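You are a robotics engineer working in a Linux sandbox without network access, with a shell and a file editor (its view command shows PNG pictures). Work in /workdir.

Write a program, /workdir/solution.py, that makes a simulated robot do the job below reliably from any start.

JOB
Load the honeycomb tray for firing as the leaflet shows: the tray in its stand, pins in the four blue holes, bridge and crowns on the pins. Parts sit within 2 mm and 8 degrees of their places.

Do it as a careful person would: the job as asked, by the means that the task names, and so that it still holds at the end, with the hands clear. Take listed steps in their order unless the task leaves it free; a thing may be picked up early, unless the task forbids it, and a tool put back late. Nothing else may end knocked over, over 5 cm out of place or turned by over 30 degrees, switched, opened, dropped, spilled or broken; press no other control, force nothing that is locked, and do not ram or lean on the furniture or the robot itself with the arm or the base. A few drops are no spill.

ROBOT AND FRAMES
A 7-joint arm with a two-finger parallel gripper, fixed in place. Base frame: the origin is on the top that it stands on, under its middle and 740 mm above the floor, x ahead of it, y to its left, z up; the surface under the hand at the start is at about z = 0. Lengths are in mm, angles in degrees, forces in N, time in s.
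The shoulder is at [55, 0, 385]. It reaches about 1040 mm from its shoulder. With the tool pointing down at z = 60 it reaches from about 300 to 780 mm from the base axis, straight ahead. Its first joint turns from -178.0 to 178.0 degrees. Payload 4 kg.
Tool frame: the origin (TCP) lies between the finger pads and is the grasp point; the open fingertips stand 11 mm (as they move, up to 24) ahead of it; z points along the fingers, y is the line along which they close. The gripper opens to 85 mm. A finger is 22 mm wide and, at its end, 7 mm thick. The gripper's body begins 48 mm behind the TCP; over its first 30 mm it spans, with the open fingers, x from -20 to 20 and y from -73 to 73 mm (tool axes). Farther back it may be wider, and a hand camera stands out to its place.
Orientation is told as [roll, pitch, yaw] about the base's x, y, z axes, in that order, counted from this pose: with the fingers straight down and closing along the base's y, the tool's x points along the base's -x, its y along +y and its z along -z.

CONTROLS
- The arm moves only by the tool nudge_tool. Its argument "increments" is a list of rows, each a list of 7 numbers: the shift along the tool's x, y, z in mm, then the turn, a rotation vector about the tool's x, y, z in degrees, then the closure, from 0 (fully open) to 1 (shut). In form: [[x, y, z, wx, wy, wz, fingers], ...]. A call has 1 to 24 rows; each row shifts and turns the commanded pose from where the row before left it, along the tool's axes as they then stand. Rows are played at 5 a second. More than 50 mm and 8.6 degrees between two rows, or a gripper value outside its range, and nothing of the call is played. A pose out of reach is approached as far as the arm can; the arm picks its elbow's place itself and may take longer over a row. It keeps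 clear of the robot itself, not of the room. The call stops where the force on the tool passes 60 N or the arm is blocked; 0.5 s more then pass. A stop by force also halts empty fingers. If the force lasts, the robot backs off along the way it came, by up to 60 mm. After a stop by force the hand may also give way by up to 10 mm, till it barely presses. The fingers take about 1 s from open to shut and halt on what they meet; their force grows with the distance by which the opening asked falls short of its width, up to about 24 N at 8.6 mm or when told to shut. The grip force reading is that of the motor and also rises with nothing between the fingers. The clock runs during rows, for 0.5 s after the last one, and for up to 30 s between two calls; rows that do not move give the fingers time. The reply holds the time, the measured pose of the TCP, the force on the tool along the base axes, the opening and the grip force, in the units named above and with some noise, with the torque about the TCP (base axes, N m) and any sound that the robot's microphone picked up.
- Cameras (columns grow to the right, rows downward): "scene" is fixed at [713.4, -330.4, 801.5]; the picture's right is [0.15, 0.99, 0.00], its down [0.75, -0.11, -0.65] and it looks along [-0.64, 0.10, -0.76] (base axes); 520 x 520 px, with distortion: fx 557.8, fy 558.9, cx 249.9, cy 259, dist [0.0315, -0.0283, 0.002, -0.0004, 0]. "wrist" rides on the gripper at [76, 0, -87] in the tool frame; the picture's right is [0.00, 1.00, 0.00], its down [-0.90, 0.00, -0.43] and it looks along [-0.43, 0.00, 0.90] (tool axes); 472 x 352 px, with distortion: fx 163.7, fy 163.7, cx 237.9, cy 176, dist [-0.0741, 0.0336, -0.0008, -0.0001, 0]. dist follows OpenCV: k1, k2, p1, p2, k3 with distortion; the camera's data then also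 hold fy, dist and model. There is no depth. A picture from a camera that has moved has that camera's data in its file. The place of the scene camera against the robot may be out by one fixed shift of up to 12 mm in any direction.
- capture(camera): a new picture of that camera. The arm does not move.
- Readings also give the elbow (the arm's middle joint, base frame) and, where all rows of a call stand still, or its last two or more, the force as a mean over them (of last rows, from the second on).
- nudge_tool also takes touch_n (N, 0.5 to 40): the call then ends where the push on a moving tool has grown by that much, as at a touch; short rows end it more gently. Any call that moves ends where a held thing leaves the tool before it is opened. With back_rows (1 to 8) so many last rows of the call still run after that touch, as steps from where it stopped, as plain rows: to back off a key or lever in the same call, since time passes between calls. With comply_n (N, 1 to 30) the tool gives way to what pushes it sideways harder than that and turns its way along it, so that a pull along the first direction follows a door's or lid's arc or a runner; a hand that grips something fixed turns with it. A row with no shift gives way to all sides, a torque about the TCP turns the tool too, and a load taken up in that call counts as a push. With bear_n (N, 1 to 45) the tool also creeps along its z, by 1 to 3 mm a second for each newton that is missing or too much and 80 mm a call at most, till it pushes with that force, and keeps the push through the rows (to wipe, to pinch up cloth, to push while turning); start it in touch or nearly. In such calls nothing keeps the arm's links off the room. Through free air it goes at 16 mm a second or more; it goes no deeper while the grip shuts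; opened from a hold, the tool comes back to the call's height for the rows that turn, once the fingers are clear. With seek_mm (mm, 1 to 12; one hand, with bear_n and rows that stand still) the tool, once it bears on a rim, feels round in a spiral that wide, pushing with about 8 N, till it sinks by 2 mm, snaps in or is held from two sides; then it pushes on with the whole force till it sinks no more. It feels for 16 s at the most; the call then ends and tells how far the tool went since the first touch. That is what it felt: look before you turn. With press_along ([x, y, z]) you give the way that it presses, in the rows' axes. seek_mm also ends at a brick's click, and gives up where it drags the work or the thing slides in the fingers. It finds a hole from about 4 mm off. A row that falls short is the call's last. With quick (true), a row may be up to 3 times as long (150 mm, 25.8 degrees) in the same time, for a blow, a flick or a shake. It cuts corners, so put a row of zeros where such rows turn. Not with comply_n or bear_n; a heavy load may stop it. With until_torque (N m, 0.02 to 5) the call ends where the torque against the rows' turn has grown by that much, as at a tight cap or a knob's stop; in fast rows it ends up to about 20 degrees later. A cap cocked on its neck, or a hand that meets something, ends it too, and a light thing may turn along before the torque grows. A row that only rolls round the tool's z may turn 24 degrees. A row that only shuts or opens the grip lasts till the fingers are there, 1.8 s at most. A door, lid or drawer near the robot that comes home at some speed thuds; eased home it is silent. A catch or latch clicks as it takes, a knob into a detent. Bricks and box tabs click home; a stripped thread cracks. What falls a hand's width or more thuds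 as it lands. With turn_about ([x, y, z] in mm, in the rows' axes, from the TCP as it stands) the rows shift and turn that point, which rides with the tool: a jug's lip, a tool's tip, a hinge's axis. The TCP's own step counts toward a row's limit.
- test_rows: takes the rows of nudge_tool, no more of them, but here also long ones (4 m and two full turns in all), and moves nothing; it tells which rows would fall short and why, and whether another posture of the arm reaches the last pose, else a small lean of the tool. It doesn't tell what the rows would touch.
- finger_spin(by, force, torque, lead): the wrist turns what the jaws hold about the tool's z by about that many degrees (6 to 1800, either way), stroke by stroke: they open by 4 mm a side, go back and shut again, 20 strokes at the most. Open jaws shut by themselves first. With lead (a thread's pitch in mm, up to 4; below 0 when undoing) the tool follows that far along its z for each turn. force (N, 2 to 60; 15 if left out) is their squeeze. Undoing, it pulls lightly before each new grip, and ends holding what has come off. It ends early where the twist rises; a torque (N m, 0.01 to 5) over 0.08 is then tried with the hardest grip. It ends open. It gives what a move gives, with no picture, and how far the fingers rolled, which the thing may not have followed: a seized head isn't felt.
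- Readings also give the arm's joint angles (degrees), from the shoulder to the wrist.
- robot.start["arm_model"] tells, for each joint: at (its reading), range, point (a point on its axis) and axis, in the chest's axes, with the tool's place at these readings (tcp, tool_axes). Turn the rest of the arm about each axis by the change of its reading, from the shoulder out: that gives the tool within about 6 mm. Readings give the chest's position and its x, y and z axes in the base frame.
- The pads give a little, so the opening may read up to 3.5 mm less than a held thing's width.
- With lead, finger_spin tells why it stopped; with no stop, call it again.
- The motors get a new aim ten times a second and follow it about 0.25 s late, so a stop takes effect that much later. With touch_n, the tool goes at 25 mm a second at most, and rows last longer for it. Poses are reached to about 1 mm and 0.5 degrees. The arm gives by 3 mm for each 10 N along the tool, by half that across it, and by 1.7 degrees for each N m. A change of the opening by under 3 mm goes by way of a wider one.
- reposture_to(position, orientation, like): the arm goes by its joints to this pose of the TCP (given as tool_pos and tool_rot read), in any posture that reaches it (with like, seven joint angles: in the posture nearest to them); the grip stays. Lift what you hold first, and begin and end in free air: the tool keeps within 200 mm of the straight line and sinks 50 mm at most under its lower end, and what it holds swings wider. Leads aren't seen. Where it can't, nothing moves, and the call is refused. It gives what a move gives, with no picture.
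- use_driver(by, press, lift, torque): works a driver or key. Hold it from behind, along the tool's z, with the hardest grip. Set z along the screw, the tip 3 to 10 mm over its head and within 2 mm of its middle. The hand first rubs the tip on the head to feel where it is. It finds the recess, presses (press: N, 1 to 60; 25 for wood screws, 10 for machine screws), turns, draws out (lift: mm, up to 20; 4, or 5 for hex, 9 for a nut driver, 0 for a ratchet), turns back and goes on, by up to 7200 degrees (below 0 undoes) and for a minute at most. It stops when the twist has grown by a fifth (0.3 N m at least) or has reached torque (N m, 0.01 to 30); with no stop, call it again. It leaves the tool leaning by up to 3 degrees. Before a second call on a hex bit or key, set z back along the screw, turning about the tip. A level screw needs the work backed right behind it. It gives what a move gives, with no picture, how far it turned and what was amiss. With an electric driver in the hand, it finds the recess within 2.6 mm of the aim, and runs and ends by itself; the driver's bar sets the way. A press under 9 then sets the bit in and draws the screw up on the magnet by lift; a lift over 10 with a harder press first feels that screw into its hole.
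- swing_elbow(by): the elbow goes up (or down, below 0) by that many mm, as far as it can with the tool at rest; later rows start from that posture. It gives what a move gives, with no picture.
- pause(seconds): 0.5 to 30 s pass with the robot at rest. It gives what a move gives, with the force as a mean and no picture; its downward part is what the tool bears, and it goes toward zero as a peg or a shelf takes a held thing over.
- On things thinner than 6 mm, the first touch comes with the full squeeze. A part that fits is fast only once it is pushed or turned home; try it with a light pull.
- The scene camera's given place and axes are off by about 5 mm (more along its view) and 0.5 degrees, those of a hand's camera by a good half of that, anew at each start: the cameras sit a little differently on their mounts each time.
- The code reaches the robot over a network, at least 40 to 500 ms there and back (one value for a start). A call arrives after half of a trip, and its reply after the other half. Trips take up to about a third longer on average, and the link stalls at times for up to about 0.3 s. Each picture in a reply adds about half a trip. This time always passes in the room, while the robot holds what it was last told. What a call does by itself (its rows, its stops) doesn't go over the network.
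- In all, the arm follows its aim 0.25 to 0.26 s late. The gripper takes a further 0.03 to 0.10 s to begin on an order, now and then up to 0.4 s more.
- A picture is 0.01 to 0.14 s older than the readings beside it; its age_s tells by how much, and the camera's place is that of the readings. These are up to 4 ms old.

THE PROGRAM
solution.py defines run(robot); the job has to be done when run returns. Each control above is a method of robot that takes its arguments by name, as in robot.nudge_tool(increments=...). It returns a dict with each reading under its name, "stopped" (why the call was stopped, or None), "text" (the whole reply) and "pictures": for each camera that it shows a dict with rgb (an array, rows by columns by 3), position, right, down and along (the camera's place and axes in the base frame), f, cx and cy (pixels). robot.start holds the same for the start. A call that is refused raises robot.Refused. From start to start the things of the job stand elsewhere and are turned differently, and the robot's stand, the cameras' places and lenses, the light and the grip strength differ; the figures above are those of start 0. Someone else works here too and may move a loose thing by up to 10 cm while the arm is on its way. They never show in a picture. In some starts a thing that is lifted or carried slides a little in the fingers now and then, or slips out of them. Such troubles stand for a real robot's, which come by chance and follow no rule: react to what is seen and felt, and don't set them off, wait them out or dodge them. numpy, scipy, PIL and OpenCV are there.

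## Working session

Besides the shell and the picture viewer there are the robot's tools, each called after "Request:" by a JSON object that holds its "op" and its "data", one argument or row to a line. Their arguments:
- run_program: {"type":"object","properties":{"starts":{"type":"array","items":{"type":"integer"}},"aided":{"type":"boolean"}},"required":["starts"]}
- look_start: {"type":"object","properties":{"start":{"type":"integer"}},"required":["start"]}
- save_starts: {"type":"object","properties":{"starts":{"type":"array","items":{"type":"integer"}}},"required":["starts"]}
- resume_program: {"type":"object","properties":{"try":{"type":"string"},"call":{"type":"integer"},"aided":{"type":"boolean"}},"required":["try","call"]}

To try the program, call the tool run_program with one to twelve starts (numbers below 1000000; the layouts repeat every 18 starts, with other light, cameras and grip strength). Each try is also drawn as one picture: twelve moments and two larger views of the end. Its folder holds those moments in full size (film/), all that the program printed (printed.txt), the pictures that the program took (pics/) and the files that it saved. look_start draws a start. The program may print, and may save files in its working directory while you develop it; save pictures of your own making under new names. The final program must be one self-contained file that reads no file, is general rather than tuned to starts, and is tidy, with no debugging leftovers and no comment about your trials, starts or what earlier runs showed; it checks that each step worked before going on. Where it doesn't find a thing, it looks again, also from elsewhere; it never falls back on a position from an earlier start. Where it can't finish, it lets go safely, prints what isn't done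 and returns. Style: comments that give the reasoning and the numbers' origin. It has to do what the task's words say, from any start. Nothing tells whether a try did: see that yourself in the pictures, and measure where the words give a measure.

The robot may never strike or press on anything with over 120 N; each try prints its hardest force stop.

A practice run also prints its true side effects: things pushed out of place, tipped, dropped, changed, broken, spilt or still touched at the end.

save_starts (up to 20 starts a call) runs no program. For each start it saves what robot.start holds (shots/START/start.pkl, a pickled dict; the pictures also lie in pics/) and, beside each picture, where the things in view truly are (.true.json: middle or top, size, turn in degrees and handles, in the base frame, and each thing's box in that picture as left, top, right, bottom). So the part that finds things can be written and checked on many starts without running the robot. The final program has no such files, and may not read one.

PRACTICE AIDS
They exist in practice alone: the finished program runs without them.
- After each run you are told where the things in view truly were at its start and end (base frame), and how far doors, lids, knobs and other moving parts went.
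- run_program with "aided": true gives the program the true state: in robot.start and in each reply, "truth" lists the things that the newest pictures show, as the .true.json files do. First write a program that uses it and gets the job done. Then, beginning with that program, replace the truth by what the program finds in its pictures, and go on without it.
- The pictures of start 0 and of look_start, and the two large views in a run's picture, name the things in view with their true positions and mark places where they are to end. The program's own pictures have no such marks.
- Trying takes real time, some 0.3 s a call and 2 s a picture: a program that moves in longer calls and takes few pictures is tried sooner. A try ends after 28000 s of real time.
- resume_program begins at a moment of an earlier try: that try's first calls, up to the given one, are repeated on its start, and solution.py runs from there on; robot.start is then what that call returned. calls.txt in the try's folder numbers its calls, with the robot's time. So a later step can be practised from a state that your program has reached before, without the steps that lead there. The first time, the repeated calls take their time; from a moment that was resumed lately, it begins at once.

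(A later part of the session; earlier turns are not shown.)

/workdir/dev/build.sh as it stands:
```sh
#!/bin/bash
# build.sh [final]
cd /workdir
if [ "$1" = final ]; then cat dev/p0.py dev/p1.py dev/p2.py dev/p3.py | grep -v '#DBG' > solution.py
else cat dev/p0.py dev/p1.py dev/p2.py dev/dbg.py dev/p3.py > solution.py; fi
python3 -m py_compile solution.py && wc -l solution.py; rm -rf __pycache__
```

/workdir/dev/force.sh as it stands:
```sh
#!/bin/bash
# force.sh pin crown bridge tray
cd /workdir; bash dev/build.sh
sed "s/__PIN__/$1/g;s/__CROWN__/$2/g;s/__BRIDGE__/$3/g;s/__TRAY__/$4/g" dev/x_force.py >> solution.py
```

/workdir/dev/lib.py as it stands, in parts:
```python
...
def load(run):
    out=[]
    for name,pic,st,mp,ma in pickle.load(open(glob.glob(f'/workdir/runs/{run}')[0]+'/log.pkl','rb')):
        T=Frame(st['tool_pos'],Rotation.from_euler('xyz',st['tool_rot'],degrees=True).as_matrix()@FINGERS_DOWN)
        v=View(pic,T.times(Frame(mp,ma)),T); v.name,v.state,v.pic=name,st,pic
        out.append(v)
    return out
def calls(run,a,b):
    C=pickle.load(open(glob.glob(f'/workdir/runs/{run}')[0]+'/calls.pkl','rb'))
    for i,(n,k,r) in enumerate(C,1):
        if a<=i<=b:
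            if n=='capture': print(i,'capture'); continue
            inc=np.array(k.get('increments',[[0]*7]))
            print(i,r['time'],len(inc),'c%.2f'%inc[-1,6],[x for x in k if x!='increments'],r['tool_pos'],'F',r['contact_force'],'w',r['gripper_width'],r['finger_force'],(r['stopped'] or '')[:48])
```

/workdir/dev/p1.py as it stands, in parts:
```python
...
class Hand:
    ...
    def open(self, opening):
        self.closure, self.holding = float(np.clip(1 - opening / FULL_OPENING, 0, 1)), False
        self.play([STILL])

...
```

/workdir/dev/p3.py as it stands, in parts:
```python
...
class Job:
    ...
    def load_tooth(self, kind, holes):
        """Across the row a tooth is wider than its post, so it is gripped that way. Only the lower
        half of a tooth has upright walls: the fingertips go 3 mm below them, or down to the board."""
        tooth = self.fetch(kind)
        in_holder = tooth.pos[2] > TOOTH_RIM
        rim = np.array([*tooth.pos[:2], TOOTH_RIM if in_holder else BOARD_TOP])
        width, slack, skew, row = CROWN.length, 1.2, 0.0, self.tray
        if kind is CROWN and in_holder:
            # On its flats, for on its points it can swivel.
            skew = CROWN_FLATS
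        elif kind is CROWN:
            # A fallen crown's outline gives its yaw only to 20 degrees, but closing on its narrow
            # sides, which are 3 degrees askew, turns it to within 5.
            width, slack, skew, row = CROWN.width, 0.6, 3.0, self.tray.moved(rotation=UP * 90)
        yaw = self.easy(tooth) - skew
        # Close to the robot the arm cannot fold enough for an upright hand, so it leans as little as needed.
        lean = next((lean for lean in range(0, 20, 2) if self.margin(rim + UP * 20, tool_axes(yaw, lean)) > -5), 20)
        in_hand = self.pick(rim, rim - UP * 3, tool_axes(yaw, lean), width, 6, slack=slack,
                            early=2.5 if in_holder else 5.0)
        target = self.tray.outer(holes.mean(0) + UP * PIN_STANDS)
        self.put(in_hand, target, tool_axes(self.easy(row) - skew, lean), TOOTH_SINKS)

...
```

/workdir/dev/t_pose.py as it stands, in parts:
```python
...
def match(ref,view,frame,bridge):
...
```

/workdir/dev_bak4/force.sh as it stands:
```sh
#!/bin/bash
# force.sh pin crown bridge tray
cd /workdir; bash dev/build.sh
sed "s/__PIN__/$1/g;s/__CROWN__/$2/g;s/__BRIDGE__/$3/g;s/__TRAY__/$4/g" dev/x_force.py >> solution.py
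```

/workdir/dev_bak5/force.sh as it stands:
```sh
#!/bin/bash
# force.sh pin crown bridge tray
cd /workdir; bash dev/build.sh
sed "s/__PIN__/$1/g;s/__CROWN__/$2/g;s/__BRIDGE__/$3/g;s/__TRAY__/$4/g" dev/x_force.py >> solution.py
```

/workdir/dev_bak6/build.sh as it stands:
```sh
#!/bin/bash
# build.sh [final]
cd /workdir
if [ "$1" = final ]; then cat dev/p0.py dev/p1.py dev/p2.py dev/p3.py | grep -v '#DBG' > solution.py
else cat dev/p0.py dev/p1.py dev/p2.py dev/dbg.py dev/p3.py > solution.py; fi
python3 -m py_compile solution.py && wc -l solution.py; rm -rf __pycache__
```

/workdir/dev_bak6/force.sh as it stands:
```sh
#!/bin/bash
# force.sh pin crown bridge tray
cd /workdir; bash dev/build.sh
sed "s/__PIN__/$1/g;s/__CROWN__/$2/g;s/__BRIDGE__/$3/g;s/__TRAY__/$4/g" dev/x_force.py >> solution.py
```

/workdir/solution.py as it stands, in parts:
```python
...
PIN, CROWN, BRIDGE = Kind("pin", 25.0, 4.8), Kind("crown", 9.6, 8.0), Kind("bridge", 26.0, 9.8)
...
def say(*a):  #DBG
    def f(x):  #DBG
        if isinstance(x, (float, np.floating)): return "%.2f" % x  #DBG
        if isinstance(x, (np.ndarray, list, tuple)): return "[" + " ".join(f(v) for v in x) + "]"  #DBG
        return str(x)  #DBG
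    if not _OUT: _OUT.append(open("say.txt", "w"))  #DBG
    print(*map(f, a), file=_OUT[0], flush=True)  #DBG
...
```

```bash
cd /workdir && python3 - <<'E'
import pickle,numpy as np
C=pickle.load(open('runs/050_start171/calls.pkl','rb'))
last=[c for c in C if c[2].get('truth')][-1]
for t in last[2]['truth']: print(t)
prev=None
for i,c in enumerate(C):
    tr=c[2].get('truth')
    if c[0]=='capture' and tr and i>95:
        print(i,[(t['name'][-6:],tuple(t['centre'])) for t in tr if np.hypot(t['centre'][0]-145,t['centre'][1]+322)<40])
E
cat start0/pics/000_wrist.true.json 2>/dev/null | head -30; ls shots | head -3; ls shots/$(ls shots | head -1) shots/$(ls shots | head -1)/pics
```

```text
{'name': 'honeycomb tray', 'centre': [146.0, -322.0, 29.0], 'size': [56.0, 56.0, 13.0], 'yaw': 135.0, 'tilt': 0, 'foot_top_z': [22.0, 35.0]}
{'name': 'firing pin', 'centre': [142.0, -339.0, 40.0], 'size': [5.0, 5.0, 25.0], 'yaw': -45.0, 'tilt': 0, 'foot_top_z': [27.0, 52.0]}
{'name': 'firing pin', 'centre': [146.0, -300.0, 40.0], 'size': [5.0, 5.0, 25.0], 'yaw': -43.0, 'tilt': 0, 'foot_top_z': [27.0, 52.0]}
{'name': 'firing pin', 'centre': [167.0, -322.0, 40.0], 'size': [5.0, 5.0, 25.0], 'yaw': -45.0, 'tilt': 0, 'foot_top_z': [27.0, 52.0]}
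{'name': 'unglazed crown', 'centre': [147.0, -300.0, 51.0], 'size': [8.0, 10.0, 9.0], 'yaw': 135.0, 'tilt': 0, 'foot_top_z': [46.0, 55.0]}
{'name': 'unglazed crown', 'centre': [168.0, -322.0, 51.0], 'size': [8.0, 10.0, 9.0], 'yaw': 134.0, 'tilt': 0, 'foot_top_z': [46.0, 55.0]}
{'name': 'porcelain bridge', 'centre': [136.0, -332.0, 51.0], 'size': [26.0, 10.0, 9.0], 'yaw': 136.0, 'tilt': 0, 'foot_top_z': [46.0, 56.0]}
{'name': 'steel tray stand', 'centre': [145.0, -322.0, 16.0], 'size': [92.0, 92.0, 20.0], 'yaw': 135.0, 'tilt': 0, 'foot_top_z': [6.0, 27.0]}
{'name': 'firing board', 'centre': [145.0, -322.0, 10.0], 'size': [400.0, 150.0, 19.0], 'yaw': 135.0, 'tilt': 0, 'foot_top_z': [0.0, 19.0]}
{'name': 'leaflet', 'centre': [-87.0, -471.0, 133.0], 'size': [420.0, 193.0, 265.0], 'yaw': 145.0, 'tilt': 0, 'foot_top_z': [0.0, 265.0]}
114 [('b tray', (145.0, -322.0, 29.0)), ('ng pin', (128.0, -327.0, 40.0)), (' stand', (145.0, -322.0, 16.0)), (' board', (145.0, -322.0, 10.0))]
116 [('b tray', (145.0, -322.0, 29.0)), (' stand', (145.0, -322.0, 16.0)), (' board', (145.0, -322.0, 10.0))]
135 [('b tray', (145.0, -322.0, 29.0)), ('ng pin', (141.0, -339.0, 40.0)), ('ng pin', (128.0, -327.0, 40.0)), (' stand', (145.0, -322.0, 16.0)), (' board', (145.0, -322.0, 10.0))]
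137 [('b tray', (145.0, -322.0, 29.0)), ('ng pin', (141.0, -339.0, 40.0)), (' stand', (145.0, -322.0, 16.0)), (' board', (145.0, -322.0, 10.0))]
156 [('b tray', (146.0, -322.0, 29.0)), ('ng pin', (142.0, -338.0, 40.0)), ('ng pin', (146.0, -300.0, 40.0)), ('ng pin', (129.0, -326.0, 40.0)), (' stand', (145.0, -322.0, 16.0)), (' board', (145.0, -322.0, 10.0))]
158 [('b tray', (146.0, -322.0, 29.0)), ('ng pin', (142.0, -338.0, 40.0)), ('ng pin', (146.0, -300.0, 40.0)), ('ng pin', (129.0, -326.0, 40.0)), (' stand', (145.0, -322.0, 16.0)), (' board', (145.0, -322.0, 10.0))]
179 [('b tray', (146.0, -322.0, 29.0)), ('ng pin', (142.0, -339.0, 40.0)), ('ng pin', (146.0, -300.0, 40.0)), ('ng pin', (129.0, -326.0, 40.0)), ('ng pin', (167.0, -322.0, 40.0)), (' stand', (145.0, -322.0, 16.0)), (' board', (145.0, -322.0, 10.0))]
181 [('b tray', (146.0, -322.0, 29.0)), ('ng pin', (142.0, -339.0, 40.0)), ('ng pin', (146.0, -300.0, 40.0)), ('ng pin', (129.0, -326.0, 40.0)), ('ng pin', (167.0, -322.0, 40.0)), (' stand', (145.0, -322.0, 16.0)), (' board', (145.0, -322.0, 10.0))]
200 [('b tray', (146.0, -322.0, 29.0)), ('ng pin', (142.0, -339.0, 40.0)), ('ng pin', (146.0, -300.0, 40.0)), ('ng pin', (167.0, -322.0, 40.0)), ('bridge', (136.0, -332.0, 51.0)), (' stand', (145.0, -322.0, 16.0)), (' board', (145.0, -322.0, 10.0))]
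202 [('b tray', (146.0, -322.0, 29.0)), ('ng pin', (142.0, -339.0, 40.0)), ('ng pin', (146.0, -300.0, 40.0)), ('ng pin', (167.0, -322.0, 40.0)), ('bridge', (136.0, -332.0, 51.0)), (' stand', (145.0, -322.0, 16.0)), (' board', (145.0, -322.0, 10.0))]
220 [('b tray', (146.0, -322.0, 29.0)), ('ng pin', (142.0, -339.0, 40.0)), ('ng pin', (146.0, -300.0, 40.0)), ('ng pin', (167.0, -322.0, 40.0)), (' crown', (147.0, -300.0, 51.0)), ('bridge', (136.0, -332.0, 51.0)), (' stand', (145.0, -322.0, 16.0)), (' board', (145.0, -322.0, 10.0))]
222 [('b tray', (146.0, -322.0, 29.0)), ('ng pin', (142.0, -339.0, 40.0)), ('ng pin', (146.0, -300.0, 40.0)), ('ng pin', (167.0, -322.0, 40.0)), (' crown', (147.0, -300.0, 51.0)), ('bridge', (136.0, -332.0, 51.0)), (' stand', (145.0, -322.0, 16.0)), (' board', (145.0, -322.0, 10.0))]
240 [('b tray', (146.0, -322.0, 29.0)), ('ng pin', (142.0, -339.0, 40.0)), ('ng pin', (146.0, -300.0, 40.0)), ('ng pin', (167.0, -322.0, 40.0)), (' crown', (147.0, -300.0, 51.0)), (' crown', (168.0, -322.0, 51.0)), ('bridge', (136.0, -332.0, 51.0)), (' stand', (145.0, -322.0, 16.0)), (' board', (145.0, -322.0, 10.0))]
0
1
10
shots/0:
pics
start.pkl

shots/0/pics:
000_scene.json
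000_scene.png
000_scene.true.json
000_wrist.json
000_wrist.png
000_wrist.true.json
```

```bash
cd /workdir && bash dev/force.sh 0.15 0.4 0.4 1
```

```text
1574 solution.py
```

Request:
{"op": "run_program", "data": {
  "starts": [40,41,42,43,44,45,46,47],
  "aided": true
}}

```text
start 40: the program ran to its end; ended at 862 s after 537 calls; force stops 0; side effects: none; picture: runs/051_start40/film.png
truly, at the start (base frame, mm): honeycomb tray middle [199.0, -198.0, 7.0], turned -11.0 degrees; firing pin middle [226.0, -452.0, 20.0], turned -45.0 degrees; firing pin middle [204.0, -430.0, 20.0], turned -45.0 degrees; firing pin middle [181.0, -407.0, 20.0], turned -45.0 degrees; firing pin middle [249.0, -475.0, 20.0], turned -45.0 degrees; unglazed crown middle [57.0, -283.0, 19.0], turned 135.0 degrees; unglazed crown middle [29.0, -254.0, 19.0], turned 135.0 degrees; porcelain bridge middle [85.0, -226.0, 19.0], turned 135.0 degrees; steel tray stand middle [145.0, -322.0, 16.0], turned 135.0 degrees; firing board middle [145.0, -322.0, 10.0], turned 135.0 degrees
truly, at the end (base frame, mm): honeycomb tray middle [146.0, -322.0, 29.0], turned 135.0 degrees; firing pin middle [145.0, -301.0, 40.0], turned -84.0 degrees; firing pin middle [129.0, -326.0, 40.0], turned -27.0 degrees; firing pin middle [167.0, -322.0, 40.0], turned -45.0 degrees; unglazed crown middle [146.0, -301.0, 51.0], turned 134.0 degrees; unglazed crown middle [167.0, -322.0, 51.0], turned 135.0 degrees; porcelain bridge middle [135.0, -332.0, 51.0], turned 136.0 degrees; steel tray stand middle [145.0, -322.0, 16.0], turned 135.0 degrees; firing board middle [145.0, -322.0, 10.0], turned 135.0 degrees; leaflet middle [-48.0, -476.0, 133.0], turned 147.0 degrees
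A step failed: dropped.
A step failed: dropped.
Fetching a fallen pin.
A step failed: it slipped out of the fingers.
Fetching a fallen pin.
A step failed: dropped.
Fetching a fallen pin.
A step failed: it slipped out of the fingers.
Fetching a fallen pin.
A step failed: dropped.
Fetching a fallen pin.

start 41: the program ran to its end; ended at 690 s after 405 calls; force stops 0; side effects: none; picture: runs/051_start41/film.png
truly, at the start (base frame, mm): honeycomb tray middle [26.0, -378.0, 7.0], turned 66.0 degrees; firing pin middle [226.0, -452.0, 20.0], turned -45.0 degrees; firing pin middle [204.0, -430.0, 20.0], turned -45.0 degrees; firing pin middle [181.0, -407.0, 20.0], turned -45.0 degrees; firing pin middle [249.0, -475.0, 20.0], turned -45.0 degrees; unglazed crown middle [57.0, -283.0, 19.0], turned 135.0 degrees; unglazed crown middle [29.0, -254.0, 19.0], turned 135.0 degrees; porcelain bridge middle [85.0, -226.0, 19.0], turned 135.0 degrees; steel tray stand middle [145.0, -322.0, 16.0], turned 135.0 degrees; firing board middle [145.0, -322.0, 10.0], turned 135.0 degrees; folded teal shirt middle [470.0, -652.0, 29.0], turned 136.0 degrees; folded teal shirt middle [467.0, -659.0, 9.0], turned 134.0 degrees
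truly, at the end (base frame, mm): honeycomb tray middle [145.0, -322.0, 29.0], turned 135.0 degrees; unglazed crown middle [145.0, -301.0, 51.0], turned -47.0 degrees; unglazed crown middle [167.0, -323.0, 51.0], turned 129.0 degrees; porcelain bridge middle [135.0, -333.0, 51.0], turned 136.0 degrees; steel tray stand middle [145.0, -322.0, 16.0], turned 135.0 degrees; firing board middle [145.0, -322.0, 10.0], turned 135.0 degrees; leaflet middle [-63.0, -513.0, 133.0], turned 138.0 degrees
A step failed: dropped.
A step failed: dropped.
Fetching a fallen bridge.
A step failed: dropped.
Fetching a fallen crown.
A step failed: dropped.
Fetching a fallen crown.

start 42: the program ran to its end; ended at 518 s after 298 calls; force stops 0; side effects: none; picture: runs/051_start42/film.png
truly, at the start (base frame, mm): honeycomb tray middle [120.0, -442.0, 10.0], turned -143.0 degrees; firing pin middle [226.0, -453.0, 20.0], turned -45.0 degrees; firing pin middle [204.0, -430.0, 20.0], turned -45.0 degrees; firing pin middle [181.0, -407.0, 20.0], turned -45.0 degrees; firing pin middle [249.0, -475.0, 20.0], turned -45.0 degrees; unglazed crown middle [57.0, -283.0, 19.0], turned 135.0 degrees; unglazed crown middle [28.0, -254.0, 19.0], turned 135.0 degrees; porcelain bridge middle [85.0, -226.0, 19.0], turned 135.0 degrees; steel tray stand middle [145.0, -322.0, 16.0], turned 135.0 degrees; firing board middle [145.0, -322.0, 10.0], turned 135.0 degrees; folded teal shirt middle [470.0, -652.0, 29.0], turned 136.0 degrees; folded teal shirt middle [467.0, -659.0, 9.0], turned 134.0 degrees
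truly, at the end (base frame, mm): honeycomb tray middle [145.0, -322.0, 29.0], turned 135.0 degrees; unglazed crown middle [145.0, -301.0, 51.0], turned 135.0 degrees; unglazed crown middle [167.0, -322.0, 51.0], turned 134.0 degrees; porcelain bridge middle [135.0, -333.0, 51.0], turned 137.0 degrees; steel tray stand middle [145.0, -322.0, 16.0], turned 135.0 degrees; firing board middle [145.0, -322.0, 10.0], turned 135.0 degrees; leaflet middle [-65.0, -493.0, 133.0], turned 130.0 degrees
A step failed: dropped.
A step failed: dropped.
Fetching a fallen pin.

start 43: the program ran to its end; ended at 497 s after 304 calls; force stops 0; side effects: none; picture: runs/051_start43/film.png
truly, at the start (base frame, mm): honeycomb tray middle [243.0, -238.0, 7.0], turned -140.0 degrees; firing pin middle [226.0, -452.0, 20.0], turned -45.0 degrees; firing pin middle [204.0, -430.0, 20.0], turned -45.0 degrees; firing pin middle [249.0, -475.0, 20.0], turned -45.0 degrees; unglazed crown middle [57.0, -283.0, 19.0], turned 135.0 degrees; unglazed crown middle [29.0, -254.0, 19.0], turned 135.0 degrees; porcelain bridge middle [85.0, -226.0, 19.0], turned 135.0 degrees; leaflet middle [-47.0, -490.0, 133.0], turned 125.0 degrees; steel tray stand middle [145.0, -322.0, 16.0], turned 135.0 degrees; firing board middle [145.0, -322.0, 10.0], turned 135.0 degrees
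truly, at the end (base frame, mm): honeycomb tray middle [145.0, -321.0, 29.0], turned 135.0 degrees; unglazed crown middle [145.0, -300.0, 51.0], turned 135.0 degrees; unglazed crown middle [166.0, -321.0, 51.0], turned 135.0 degrees; porcelain bridge middle [134.0, -332.0, 51.0], turned 136.0 degrees; steel tray stand middle [145.0, -322.0, 16.0], turned 135.0 degrees; firing board middle [145.0, -322.0, 10.0], turned 135.0 degrees; leaflet middle [-47.0, -490.0, 133.0], turned 125.0 degrees
A step failed: dropped.
A step failed: dropped.
Fetching a fallen bridge.

start 44: the program ran to its end; ended at 839 s after 461 calls; force stops 0; side effects: none; picture: runs/051_start44/film.png
truly, at the start (base frame, mm): honeycomb tray middle [325.0, -423.0, 13.0], turned 128.0 degrees; firing pin middle [226.0, -452.0, 20.0], turned -45.0 degrees; firing pin middle [204.0, -430.0, 20.0], turned -45.0 degrees; firing pin middle [181.0, -407.0, 20.0], turned -45.0 degrees; firing pin middle [249.0, -475.0, 20.0], turned -45.0 degrees; unglazed crown middle [57.0, -283.0, 19.0], turned 135.0 degrees; unglazed crown middle [29.0, -254.0, 19.0], turned 135.0 degrees; porcelain bridge middle [85.0, -226.0, 19.0], turned 135.0 degrees; leaflet middle [9.0, -524.0, 133.0], turned 129.0 degrees; steel tray stand middle [145.0, -322.0, 16.0], turned 135.0 degrees; firing board middle [145.0, -322.0, 10.0], turned 135.0 degrees; folded teal shirt middle [470.0, -652.0, 29.0], turned 136.0 degrees; folded teal shirt middle [467.0, -659.0, 9.0], turned 134.0 degrees
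truly, at the end (base frame, mm): honeycomb tray middle [145.0, -322.0, 29.0], turned 135.0 degrees; unglazed crown middle [146.0, -302.0, 51.0], turned 127.0 degrees; unglazed crown middle [167.0, -322.0, 51.0], turned 133.0 degrees; porcelain bridge middle [135.0, -333.0, 51.0], turned 135.0 degrees; steel tray stand middle [145.0, -322.0, 16.0], turned 135.0 degrees; firing board middle [145.0, -322.0, 10.0], turned 135.0 degrees; leaflet middle [9.0, -524.0, 133.0], turned 129.0 degrees
A step failed: dropped.
A step failed: it slipped out of the fingers.
Fetching a fallen pin.
A step failed: the fingers had no room round a fallen pin.
A step failed: dropped.
Fetching a fallen crown.
A step failed: dropped.
Fetching a fallen crown.

start 45: the program ran to its end; ended at 657 s after 375 calls; force stops 0; side effects: none; picture: runs/051_start45/film.png
truly, at the start (base frame, mm): honeycomb tray middle [263.0, -420.0, 13.0], turned -51.0 degrees; firing pin middle [226.0, -452.0, 20.0], turned -45.0 degrees; firing pin middle [181.0, -407.0, 20.0], turned -45.0 degrees; unglazed crown middle [57.0, -283.0, 19.0], turned 135.0 degrees; unglazed crown middle [29.0, -254.0, 19.0], turned 135.0 degrees; porcelain bridge middle [85.0, -226.0, 19.0], turned 135.0 degrees; leaflet middle [-87.0, -471.0, 133.0], turned 145.0 degrees; steel tray stand middle [145.0, -322.0, 16.0], turned 135.0 degrees; firing board middle [145.0, -322.0, 10.0], turned 135.0 degrees
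truly, at the end (base frame, mm): honeycomb tray middle [145.0, -322.0, 29.0], turned 135.0 degrees; unglazed crown middle [146.0, -301.0, 51.0], turned 138.0 degrees; unglazed crown middle [166.0, -322.0, 51.0], turned 133.0 degrees; porcelain bridge middle [135.0, -333.0, 51.0], turned 136.0 degrees; steel tray stand middle [145.0, -322.0, 16.0], turned 135.0 degrees; firing board middle [145.0, -322.0, 10.0], turned 135.0 degrees; leaflet middle [-87.0, -471.0, 133.0], turned 145.0 degrees
A step failed: dropped.
A step failed: the fingers did not get down round the tray.
A step failed: the fingers did not get down round the tray.
A step failed: dropped.
A step failed: dropped.
Fetching a fallen crown.

start 46: the program ran to its end; ended at 691 s after 382 calls; force stops 0; side effects: none; picture: runs/051_start46/film.png
truly, at the start (base frame, mm): honeycomb tray middle [325.0, -257.0, 7.0], turned -12.0 degrees; firing pin middle [226.0, -452.0, 20.0], turned -45.0 degrees; firing pin middle [204.0, -430.0, 20.0], turned -45.0 degrees; firing pin middle [249.0, -475.0, 20.0], turned -45.0 degrees; unglazed crown middle [57.0, -283.0, 19.0], turned 135.0 degrees; porcelain bridge middle [85.0, -226.0, 19.0], turned 135.0 degrees
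truly, at the end (base frame, mm): honeycomb tray middle [146.0, -322.0, 29.0], turned 135.0 degrees; unglazed crown middle [145.0, -300.0, 51.0], turned -42.0 degrees; unglazed crown middle [167.0, -322.0, 51.0], turned 134.0 degrees; porcelain bridge middle [135.0, -332.0, 51.0], turned 136.0 degrees; steel tray stand middle [145.0, -322.0, 16.0], turned 135.0 degrees; firing board middle [145.0, -322.0, 10.0], turned 135.0 degrees; leaflet middle [-58.0, -527.0, 133.0], turned 134.0 degrees
A step failed: dropped.
A step failed: it slipped out of the fingers.
A step failed: dropped.
Fetching a fallen crown.

start 47: the program ran to its end; ended at 469 s after 295 calls; force stops 0; side effects: none; picture: runs/051_start47/film.png
truly, at the start (base frame, mm): honeycomb tray middle [182.0, -480.0, 11.0], turned 63.0 degrees; firing pin middle [226.0, -453.0, 20.0], turned -45.0 degrees; firing pin middle [204.0, -430.0, 20.0], turned -45.0 degrees; firing pin middle [181.0, -407.0, 20.0], turned -45.0 degrees; firing pin middle [249.0, -475.0, 20.0], turned -45.0 degrees; unglazed crown middle [57.0, -283.0, 19.0], turned 135.0 degrees; unglazed crown middle [28.0, -254.0, 19.0], turned 135.0 degrees; porcelain bridge middle [85.0, -226.0, 19.0], turned 135.0 degrees; folded teal shirt middle [470.0, -652.0, 29.0], turned 136.0 degrees; folded teal shirt middle [467.0, -659.0, 9.0], turned 134.0 degrees; steel tray stand middle [145.0, -322.0, 16.0], turned 135.0 degrees; firing board middle [145.0, -322.0, 10.0], turned 135.0 degrees
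truly, at the end (base frame, mm): honeycomb tray middle [145.0, -322.0, 29.0], turned 135.0 degrees; firing pin middle [141.0, -339.0, 40.0], turned 159.0 degrees; firing pin middle [166.0, -322.0, 40.0], turned -45.0 degrees; unglazed crown middle [146.0, -300.0, 51.0], turned 135.0 degrees; unglazed crown middle [167.0, -322.0, 51.0], turned 134.0 degrees; porcelain bridge middle [135.0, -333.0, 51.0], turned 136.0 degrees; steel tray stand middle [145.0, -322.0, 16.0], turned 135.0 degrees; firing board middle [145.0, -322.0, 10.0], turned 135.0 degrees; leaflet middle [-90.0, -453.0, 133.0], turned 128.0 degrees
A step failed: dropped.
A step failed: dropped.
Fetching a fallen pin.
```

```bash
cd /workdir && for s in 41 44 45 46; do echo "== $s"; awk '/FORCED DROP crown/{p=1} p' runs/051_start$s/say.txt | grep -v "new \|elbow\|out of reach" | cut -c1-170; done; cat dev/x_gauge.py | head -60
```

```text
== 41
FORCED DROP crown 3 4
      is [76.37 22.63 10.00] 139.00 85
      is [130.11 33.94 19.00] 135.00 0
RETRY dropped [144.60 -301.00 95.00] [15.13 -14.57 95.00]
inspect [2.00 2.00 1.00 1.00] [0.13 0.26 0.00] -0.84 0.21
crown [76.67 22.96 18.50] [18.02 -0.79 0.00] 24.81
spot [-137.17 -38.26 6.00] -104.84 -42.90
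bring [76.67 22.96 6.00] 90 0 0 3.65 swing 0.00
   floor at [76.76 23.65 6.16] [-0.30 0.90 1.10]
gripped 10.20 44.90 [0.27 -0.42 25.41] [0.90 -1.10 -1.10] [[-108.00 80]]
   laid [0.32 0.37 -1.31] [-1.10 -0.80 0.40]
   stance hollow -0.10 grooves 0.29
on spot [0.80 1.37 4.00] -111.73 368.27 [[-105.00 86]]
bring [-138.76 -38.26 6.00] 0 0 0 4 swing -113.11
gripped 11.10 44.90 [-0.03 -1.73 24.30] [1.80 -0.60 2.20] [[-103.00 86]]
   laid [-0.14 0.41 -0.00] [0.70 0.80 1.40]
   stance hollow -0.06 grooves 0.59
on spot [-1.31 -0.89 4.00] -26.90 248.10 [[19.00 85]]
gripped 9.60 44.50 [-6.58 -0.47 24.81] [1.20 0.50 2.80] []
   upright again [-53.90 41.20 12.50 106.50 -14.70 34.00 -36.30]
   laid [-0.23 0.14 1.71] [-0.50 -0.50 0.70]
   stance hollow 0.03 grooves 7.02
on spot [-1.61 -0.57 4.00] -24.42 None [[78.00 0]]
   floor at [-136.14 -39.48 6.17] [-1.30 -0.40 0.60]
gripped 7.80 36.70 [-0.29 -0.20 25.20] [0.70 -0.10 -0.10] [[63.00 4]]
over [-0.14 0.17 2.23]
down [-0.28 -0.29 -7.17] [0.30 -0.60 1.90] 7.80
inspect [2.00 2.00 2.00 1.00] [0.03 0.31 0.00] -0.89 0.21
crown [129.98 34.83 18.50] [0.57 0.02 0.00] -5.98
gripped 9.20 23.60 [0.54 0.29 19.89] [-0.40 -0.20 -0.10] [[135.00 0]]
FORCED DROP crown 3 6
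      is [14.85 -14.85 51.00] -47.00 0
      is [44.55 23.33 11.00] -168.00 8
RETRY dropped [144.20 -310.70 94.00] [8.56 -7.42 94.00]
inspect [2.00 2.00 2.00 1.00] [-0.04 0.18 0.00] -0.71 0.21
spot [-137.17 -38.26 6.00] -104.84 -42.90
bring [46.02 23.67 6.00] 60 -9 0 2.80 swing 0.00
   floor at [46.25 23.31 6.20] [-0.30 0.30 0.20]
gripped 10.70 45.00 [-9.08 -0.35 25.35] [0.70 -0.60 0.50] [[-168.00 3]]
   laid [-1.05 0.28 -0.63] [-0.20 -0.20 0.70]
   stance hollow 0.02 grooves 6.09
on spot [0.06 1.11 4.00] -69.48 None [[-166.00 0]]
   floor at [-137.73 -38.81 5.97] [0.50 0.10 0.90]
gripped 8.00 37.40 [0.31 -0.20 25.20] [-0.10 0.60 0.10] [[-166.00 3]]
over [-0.09 -0.15 2.93]
down [-0.06 -0.48 -7.77] [-0.70 0.30 2.60] 8.00
inspect [2.00 2.00 2.00 2.00] [0.22 0.37 0.00] -0.69 0.19
== 44
FORCED DROP crown 0 4
      is [55.15 38.18 10.00] -100.00 114
      is [130.11 33.94 19.00] 135.00 0
RETRY dropped [101.70 -292.50 95.60] [51.48 9.76 95.60]
inspect [2.00 2.00 1.00 1.00] [-0.49 0.32 0.00] -0.21 0.13
spot [-136.97 -38.30 6.00] -104.78 -42.85
bring [54.72 38.89 6.00] 90 0 0 4 swing 0.00
   floor at [54.47 39.33 6.16] [0.10 -0.90 0.60]
gripped 8.70 24.70 [0.07 -0.83 25.39] [-0.30 -0.50 -0.50] [[17.00 89]]
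   laid [0.51 0.35 -0.09] [-0.60 -0.10 0.80]
   stance hollow -0.07 grooves 0.72
on spot [-0.90 1.10 4.00] 170.39 440.39 [[25.00 85]]
bring [-137.46 -39.63 6.00] 0 0 0 4 swing 174.82
gripped 8.70 24.40 [-0.87 1.12 24.51] [1.40 3.10 4.60] [[-157.00 91]]
   laid [0.58 -0.42 -0.00] [-0.50 0.20 1.10]
   stance hollow -0.08 grooves 0.87
on spot [0.62 0.80 4.00] -19.25 255.75 [[-159.00 85]]
gripped 9.10 24.70 [-6.72 0.55 23.84] [1.90 -1.30 3.10] []
   upright again [-56.90 41.00 8.50 106.30 -10.40 33.30 -32.40]
   laid [-0.06 0.97 2.84] [-0.50 0.30 1.00]
   stance hollow 0.04 grooves 8.08
on spot [-1.12 -0.39 4.00] 166.01 None [[-96.00 0]]
   floor at [-134.72 -39.09 6.37] [-0.60 0.40 0.60]
gripped 7.80 20.20 [1.25 0.85 25.28] [0.40 -0.20 0.00] [[-112.00 2]]
over [0.18 -0.31 2.47]
down [0.78 -1.01 -1.53] [-0.30 0.90 1.20] 7.80
down [0.58 -2.01 -1.63] [0.50 0.40 2.10] 7.80
  ! 347 stopped in row 3: it sank and bears again, or is held from two sides the tool went since the first touch: [0.0, -0.5, -5.2]
seek [0.48 -2.71 -7.03] [-0.70 -0.10 0.90]
inspect [2.00 2.00 2.00 1.00] [-0.13 -0.03 0.00] -0.35 0.19
crown [130.14 34.86 18.50] [0.46 -0.14 0.00] 11.70
gripped 9.30 17.20 [-0.41 0.40 20.93] [0.00 -0.10 0.20] [[135.00 0]]
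FORCED DROP crown 6 6
      is [14.14 -15.56 51.00] 127.00 0
      is [-9.19 -10.61 39.00] -79.00 104
RETRY dropped [167.10 -322.40 94.60] [-15.91 -15.34 94.60]
inspect [2.00 2.00 2.00 1.00] [0.01 0.13 0.00] -0.38 0.25
spot [-136.97 -38.30 6.00] -104.78 -42.85
bring [-8.54 -10.88 35.25] 0 -4 0 1.26 swing 0.00
   floor at [-8.16 -10.90 35.24] [-0.10 0.10 0.70]
gripped 11.20 25.00 [-4.06 0.19 25.02] [0.10 0.20 0.00] [[-84.00 106]]
   laid [-0.17 0.12 0.18] [0.30 0.20 1.00]
   stance hollow -0.09 grooves 0.48
on spot [-1.31 -1.95 4.00] -150.27 109.73 [[163.00 85]]
bring [-134.62 -38.45 6.00] 0 0 0 4 swing 145.49
gripped 8.90 24.60 [0.03 0.52 24.30] [0.10 1.40 3.00] [[-132.00 92]]
   laid [0.52 -0.09 0.40] [-0.10 0.70 0.90]
   stance hollow -0.05 grooves 0.44
on spot [0.10 3.39 4.00] -176.94 263.06 [[-42.00 85]]
gripped 9.60 24.60 [-6.48 -2.17 24.61] [-2.80 1.10 4.90] []
   upright again [-57.70 41.20 6.50 105.80 -7.80 33.60 -27.60]
   laid [0.41 0.23 1.93] [-0.50 -0.50 1.20]
   stance hollow 0.02 grooves 9.73
on spot [0.42 0.34 4.00] -174.36 None [[-87.00 0]]
   floor at [-138.16 -37.86 5.97] [-0.30 0.20 0.50]
gripped 8.00 20.30 [-0.17 -0.82 25.01] [-0.90 0.40 0.30] [[-86.00 3]]
over [0.16 0.10 2.84]
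down [0.17 -0.30 -7.36] [0.40 0.30 3.10] 8.00
inspect [2.00 2.00 2.00 2.00] [-0.17 0.01 0.00] -0.27 0.20
== 45
FORCED DROP crown 4 4
      is [19.80 -9.90 39.00] -79.00 104
      is [130.11 33.94 19.00] 135.00 0
RETRY dropped [146.20 -299.00 93.60] [15.41 -17.11 93.60]
inspect [2.00 2.00 1.00 1.00] [-0.38 0.59 0.00] -0.30 0.17
spot [-137.41 -37.73 6.00] -105.01 -43.03
bring [20.18 -10.60 34.97] 120 9 0 1.66 swing 0.00
   floor at [20.33 -10.48 34.99] [-1.10 0.10 0.40]
gripped 11.20 38.10 [9.08 0.00 25.16] [-0.40 0.50 0.30] [[-85.00 102]]
   laid [-0.11 -2.23 -0.94] [0.70 0.90 0.80]
   stance hollow -0.07 grooves 0.17
on spot [1.10 -3.82 4.00] 166.25 446.25 [[23.00 85]]
bring [-134.65 -34.87 6.00] 0 0 0 4 swing 168.73
   floor at [-134.57 -34.79 6.16] [-0.50 0.80 0.90]
gripped 9.40 37.40 [0.30 -0.08 25.20] [-0.40 -0.70 -0.20] [[-33.00 92]]
   laid [0.65 -0.27 -0.70] [-0.40 0.60 0.40]
   stance hollow -0.04 grooves 0.35
on spot [1.30 4.86 4.00] 173.55 603.55 [[-63.00 85]]
   floor at [-142.96 -36.13 6.01] [0.10 0.00 1.80]
gripped 9.00 37.70 [-7.75 -0.21 24.55] [-0.60 0.60 -0.20] []
   upright again [-53.60 41.50 12.40 105.50 -13.80 34.40 -41.80]
   laid [-0.12 1.81 2.21] [0.70 -0.40 0.40]
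   stance hollow 0.02 grooves 3.73
on spot [-1.79 -0.77 4.00] -21.25 None [[-108.00 0]]
   floor at [-137.08 -38.63 5.97] [0.00 0.00 -0.40]
gripped 8.20 16.80 [-0.98 -0.64 25.09] [-0.20 -0.20 -0.20] [[-108.00 3]]
over [0.33 0.04 3.03]
down [0.46 -0.39 -7.17] [-0.70 0.30 2.70] 8.20
inspect [2.00 2.00 2.00 1.00] [-0.42 0.77 0.00] -0.42 0.15
crown [130.20 35.06 18.50] [0.34 0.17 0.00] -5.26
gripped 9.10 28.20 [-1.07 -0.18 21.06] [0.40 0.00 0.30] [[135.00 0]]
over [-0.24 0.24 3.83]
down [0.15 -0.91 -6.47] [0.10 -1.20 1.90] 9.10
inspect [2.00 2.00 2.00 2.00] [-0.67 0.66 0.00] -0.20 0.21
== 46
FORCED DROP crown 3 4
      is [50.91 2.83 11.00] 10.00 123
      is [130.11 33.94 19.00] 135.00 0
RETRY dropped [145.90 -300.30 93.50] [14.71 -15.98 93.50]
inspect [2.00 2.00 1.00 1.00] [-0.81 -1.39 0.00] -0.49 0.18
spot [-137.27 -37.73 6.00] -105.05 -43.05
bring [50.77 2.77 6.00] 210 9 0 2.76 swing 0.00
gripped 10.50 31.00 [8.84 -0.25 24.10] [0.50 0.20 3.80] [[6.00 120]]
   laid [-1.24 1.80 0.20] [0.80 0.20 0.50]
   stance hollow -0.19 grooves 0.04
on spot [-0.04 -0.92 4.00] -137.71 42.29 [[32.00 119]]
bring [-136.46 -37.31 6.00] 0 0 0 4 swing -147.34
   floor at [-137.15 -37.69 6.16] [0.70 0.00 1.10]
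gripped 9.70 31.30 [-0.37 -0.76 25.39] [0.10 0.10 -0.40] [[33.00 119]]
   laid [-1.22 -0.49 0.21] [-0.10 0.10 0.80]
   stance hollow -0.16 grooves 0.06
on spot [1.27 -1.93 4.00] -76.04 428.96 [[-106.00 119]]
bring [-136.24 -35.66 6.00] 60 0 0 4 swing -174.00
   floor at [-136.15 -35.99 6.06] [-0.20 0.30 1.20]
gripped 10.50 30.70 [0.16 -0.24 25.00] [-0.40 0.60 0.50] [[-110.00 109]]
   laid [0.41 -0.38 -0.70] [-0.80 -0.60 0.00]
   stance hollow -0.05 grooves 0.36
on spot [-0.58 -0.46 4.00] 179.47 444.47 [[-35.00 86]]
bring [-136.59 -38.00 6.00] 0 0 0 4 swing 170.48
   floor at [-135.69 -38.17 6.36] [-0.80 -0.10 0.90]
gripped 9.70 31.00 [0.63 0.36 25.29] [-0.10 -1.20 0.40] [[49.00 99]]
   laid [-1.21 1.04 -0.99] [-0.30 -0.20 0.10]
   stance hollow -0.05 grooves 0.18
on spot [-0.23 -2.81 4.00] -26.96 253.04 [[144.00 86]]
gripped 10.80 30.20 [-6.63 -0.80 23.92] [-1.50 1.30 3.90] []
   upright again [-58.60 41.00 6.10 106.00 -7.20 33.70 -37.80]
   laid [0.54 1.43 2.59] [-0.30 -0.20 -0.10]
   stance hollow -0.02 grooves 6.30
on spot [-0.40 -1.02 4.00] 175.33 None [[90.00 0]]
   floor at [-136.58 -37.22 6.27] [-0.50 -0.40 0.70]
gripped 8.30 18.70 [-0.18 -0.39 25.30] [0.00 -0.40 0.00] [[89.00 2]]
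over [-0.11 -0.21 3.09]
down [-0.01 -0.37 -6.42] [-0.40 -0.50 2.40] 8.30
inspect [2.00 2.00 2.00 1.00] [-0.20 -0.31 0.00] -0.50 0.18
crown [130.49 34.40 18.50] [0.41 0.35 0.00] 9.71
gripped 9.20 21.10 [-0.32 0.02 21.33] [-0.80 -0.80 -0.30] [[135.00 1]]
over [0.21 -0.36 2.68]
down [0.11 -0.46 -5.62] [0.30 0.30 1.60] 9.20
inspect [2.00 2.00 2.00 2.00] [0.21 -0.38 0.00] -0.36 0.23


# practice experiment: the crown's width against its yaw, and the flat pick
RNG = np.random.default_rng()
def truth_near(name, point):
    T = [t for t in CALLS[-1][2].get("truth") or [] if name in t["name"]]
    return min(T, key=lambda t: np.linalg.norm((np.array(t["centre"]) - point)[:2]), default=None)

def run(robot):
    robot = Spy(robot)
    job = Job(robot); hand = job.hand
    def close(yaw=0):
        v = job.look(spot.pos, 152, spot.yaw + 180 + yaw); return v
    def tell(name):
        t = truth_near(name, spot.pos); say("THING", name, spot.inner(t["centre"]), t["yaw"], t["tilt"], hand.state["joint angles"]); return t
    try:
        job.keep_trying(job.find_board); job.keep_trying(job.load_tray)
        spot = job.clear_spot(); say("spot", BF.inner(spot.pos), spot.yaw)
        known, tooth = job.next_tooth(False)
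        rim = np.array([*tooth.frame.pos[:2], TOOTH_RIM])
        in_hand = job.pick(rim, rim - UP * 3, tool_axes(job.board.yaw), TOOTH_WIDTH, 6)
        job.lay(in_hand, spot.pos, tool_axes(job.board.yaw + RNG.uniform(-90, 0)))
        for off in (0, 10, -20, 30, -40, 50, -65, 80, 90, 100):
            v = close(); t = tell("crown")
            c = find_teeth(v, Frame.level(spot.pos + UP * 4.5), 22.0)[0].frame.pos
            yaw = job.easy(Frame.level(c, t["yaw"] + 90 + off))
            axes = tool_axes(yaw); aim = np.array([*c[:2], 7.0]); goal = aim - axes @ fingertip(9)
            hand.open(17); job.travel(np.array([*goal[:2], 60]), axes); hand.settle(fingertip(9), aim, axes, 0.7); hand.lower(goal[2], 3)
            w = []
            for ask in (6, 0, 17, 0, 17):
                hand.open(ask); w.append(hand.width)
            hand.rise(60); job.view(); t2 = truth_near("crown", spot.pos)
            say("GAUGE off", off, "widths", w[0], w[1], w[3], "turned", t2["yaw"] - t["yaw"], "off after", wrap(yaw - t2["yaw"] - 90, 180))
        # tip the crown over with the flat hand's reverse, then stand it up again
        v = close(); c = find_teeth(v, Frame.level(spot.pos + UP * 4.5), 22.0)[0].frame.pos
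        for n in range(4):
            t = tell("crown")
            c = find_teeth(v, Frame.level(spot.pos + UP * 4.5), 22.0)[0].frame.pos
            in_hand = job.pick_flat(c + 4.5 * heading(spot.yaw), spot.yaw, 4.0, 9.0); say("joints", hand.state["joint angles"], hand.state["elbow"])
            job.lay(in_hand, spot.pos, tool_axes(spot.yaw + 180, 15))
            v = close()
        tell("crown")
        job.bring(Frame.level(find_teeth(v, Frame.level(spot.pos + UP * 4.5), 22.0)[0].frame.pos), (9, 9), Frame.level(job.board.outer([80, -55, 0])), 0)
        top = job.next_pin()
        foot = job.pick(top - UP * PIN_LENGTH, top - UP * 20, tool_axes(job.board.yaw, 15), PIN_WIDTH, 9, early=6)
        job.lay(foot + [0, 0, 0], spot.outer([12, 0, 2.4]), tool_axes(spot.yaw + 180, -60))
        v = close(); t = tell("pin")
    except Exception as e:
        import traceback; say(traceback.format_exc()); print("EXC", repr(e))
    finally:
        pickle.dump(LOG, open("log.pkl", "wb")); pickle.dump(CALLS, open("calls.pkl", "wb"))
```

```bash
cd /workdir && grep -l "3 degrees askew" runs/*/solution.py | wc -l; python3 - <<'E'
import glob,re
for d in sorted(glob.glob('/workdir/runs/*')):
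    try:
        src=open(d+'/solution.py').read(); L=open(d+'/say.txt').read().split('\n')
    except: continue
    for l in L:
        if l.startswith('GAUGE'): print(d[-12:],l)
    m=re.search(r'CROWN.width, 0.6, ([\d.]+)',src)
    if not m: continue
    sk=float(m[1])
    for i,l in enumerate(L):
        m=re.match(r'on spot \[.*?\] (\S+) None \[\[(\S+) (\S+)\]',l)
        if m:
            for k in L[i+1:i+5]:
                g=re.match(r'gripped (\S+) (\S+) .*\[\[(\S+) (\S+)\]\]',k)
                if g and float(g[1])<9:
                    hand=float(m[1])-sk
                    w=lambda a:(a+90)%180-90
                    print(d[-12:],'skew',sk,'before %.1f after %.1f width %s force %s'%(w(float(m[2])+90-hand),w(float(g[3])+90-hand),g[1],g[2]))
E
```

```text
134
/018_start42 GAUGE off 0 widths 7.90 7.90 8.00 turned 2.00 off after -2.00
/018_start42 GAUGE off 10 widths 7.90 7.90 8.00 turned 16.00 off after -6.00
/018_start42 GAUGE off -20 widths 8.00 8.00 8.00 turned -13.00 off after -7.00
/018_start42 GAUGE off 30 widths 8.10 8.10 8.10 turned 35.00 off after -5.00
/018_start42 GAUGE off -40 widths 10.60 10.60 9.50 turned -16.00 off after -24.00
/018_start42 GAUGE off 50 widths 10.80 10.80 10.90 turned -4.00 off after 54.00
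/018_start42 GAUGE off -65 widths 9.60 9.60 9.70 turned 12.00 off after -77.00
/018_start42 GAUGE off 80 widths 9.70 9.70 9.70 turned 0.00 off after 80.00
/018_start42 GAUGE off 90 widths 9.40 9.40 9.70 turned -3.00 off after -87.00
/018_start42 GAUGE off 100 widths 9.50 9.50 9.60 turned 0.00 off after -80.00
/018_start43 GAUGE off 0 widths 8.10 8.10 8.00 turned 0.00 off after 0.00
/018_start43 GAUGE off 10 widths 7.70 7.70 8.20 turned 4.00 off after 6.00
/018_start43 GAUGE off -20 widths 8.10 8.10 7.90 turned -23.00 off after 3.00
/018_start43 GAUGE off 30 widths 8.10 8.10 7.90 turned 35.00 off after -5.00
/018_start43 GAUGE off -40 widths 10.40 10.40 10.00 turned -11.00 off after -29.00
/018_start43 GAUGE off 50 widths 10.70 10.70 10.80 turned -5.00 off after 55.00
/018_start43 GAUGE off -65 widths 9.90 9.90 9.60 turned 9.00 off after -74.00
/018_start43 GAUGE off 80 widths 9.80 9.80 9.60 turned 0.00 off after 80.00
/018_start43 GAUGE off 90 widths 9.60 9.60 9.40 turned -2.00 off after -88.00
/018_start43 GAUGE off 100 widths 9.40 9.40 9.70 turned 1.00 off after -81.00
044_start137 skew 3.0 before 5.4 after 4.4 width 7.90 force 24.10
044_start148 skew 3.0 before 6.3 after 7.3 width 7.90 force 13.30
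044_start149 skew 3.0 before 11.2 after 9.2 width 7.90 force 31.70
/051_start41 skew 3.0 before 15.4 after 0.4 width 7.80 force 36.70
/051_start41 skew 3.0 before -3.5 after -3.5 width 8.00 force 37.40
/051_start44 skew 3.0 before 11.0 after -5.0 width 7.80 force 20.20
/051_start44 skew 3.0 before 0.4 after 1.4 width 8.00 force 20.30
/051_start45 skew 3.0 before 6.2 after 6.2 width 8.20 force 16.80
/051_start46 skew 3.0 before 7.7 after 6.7 width 8.30 force 18.70
```

```bash
cd /workdir && python3 - <<'E'
p='dev/p3.py'; s=open(p).read()
a="""            # sides, which are 3 degrees askew, turns it to within 5.
            width, slack, skew, row = CROWN.width, 0.6, 3.0,"""
b="""            # sides, which are 2 degrees askew, turns it to within about 7.
            width, slack, skew, row = CROWN.width, 0.6, 2.0,"""
assert s.count(a)==1
open(p,'w').write(s.replace(a,b))
E
bash dev/build.sh final; diff final_v3.py solution.py; grep -c DBG solution.py; tail -12 solution.py
```

```text
1508 solution.py
1455,1456c1455,1456
<             # sides, which are 3 degrees askew, turns it to within 5.
<             width, slack, skew, row = CROWN.width, 0.6, 3.0, self.tray.moved(rotation=UP * 90)
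---
>             # sides, which are 2 degrees askew, turns it to within about 7.
>             width, slack, skew, row = CROWN.width, 0.6, 2.0, self.tray.moved(rotation=UP * 90)
0


def run(robot):
    job = Job(robot)
    try:
        job.run()
    except (Trouble, Retry, robot.Refused) as error:
        left = ([] if job.seated else ["tray"]) + [kind.name for kind, _ in job.missing]
        print(f"Stopped: {error}. Not in place: {', '.join(left)}.")
    with contextlib.suppress(Retry, robot.Refused):
        job.let_go()
        job.hand.rise(2 * CARRY)
```

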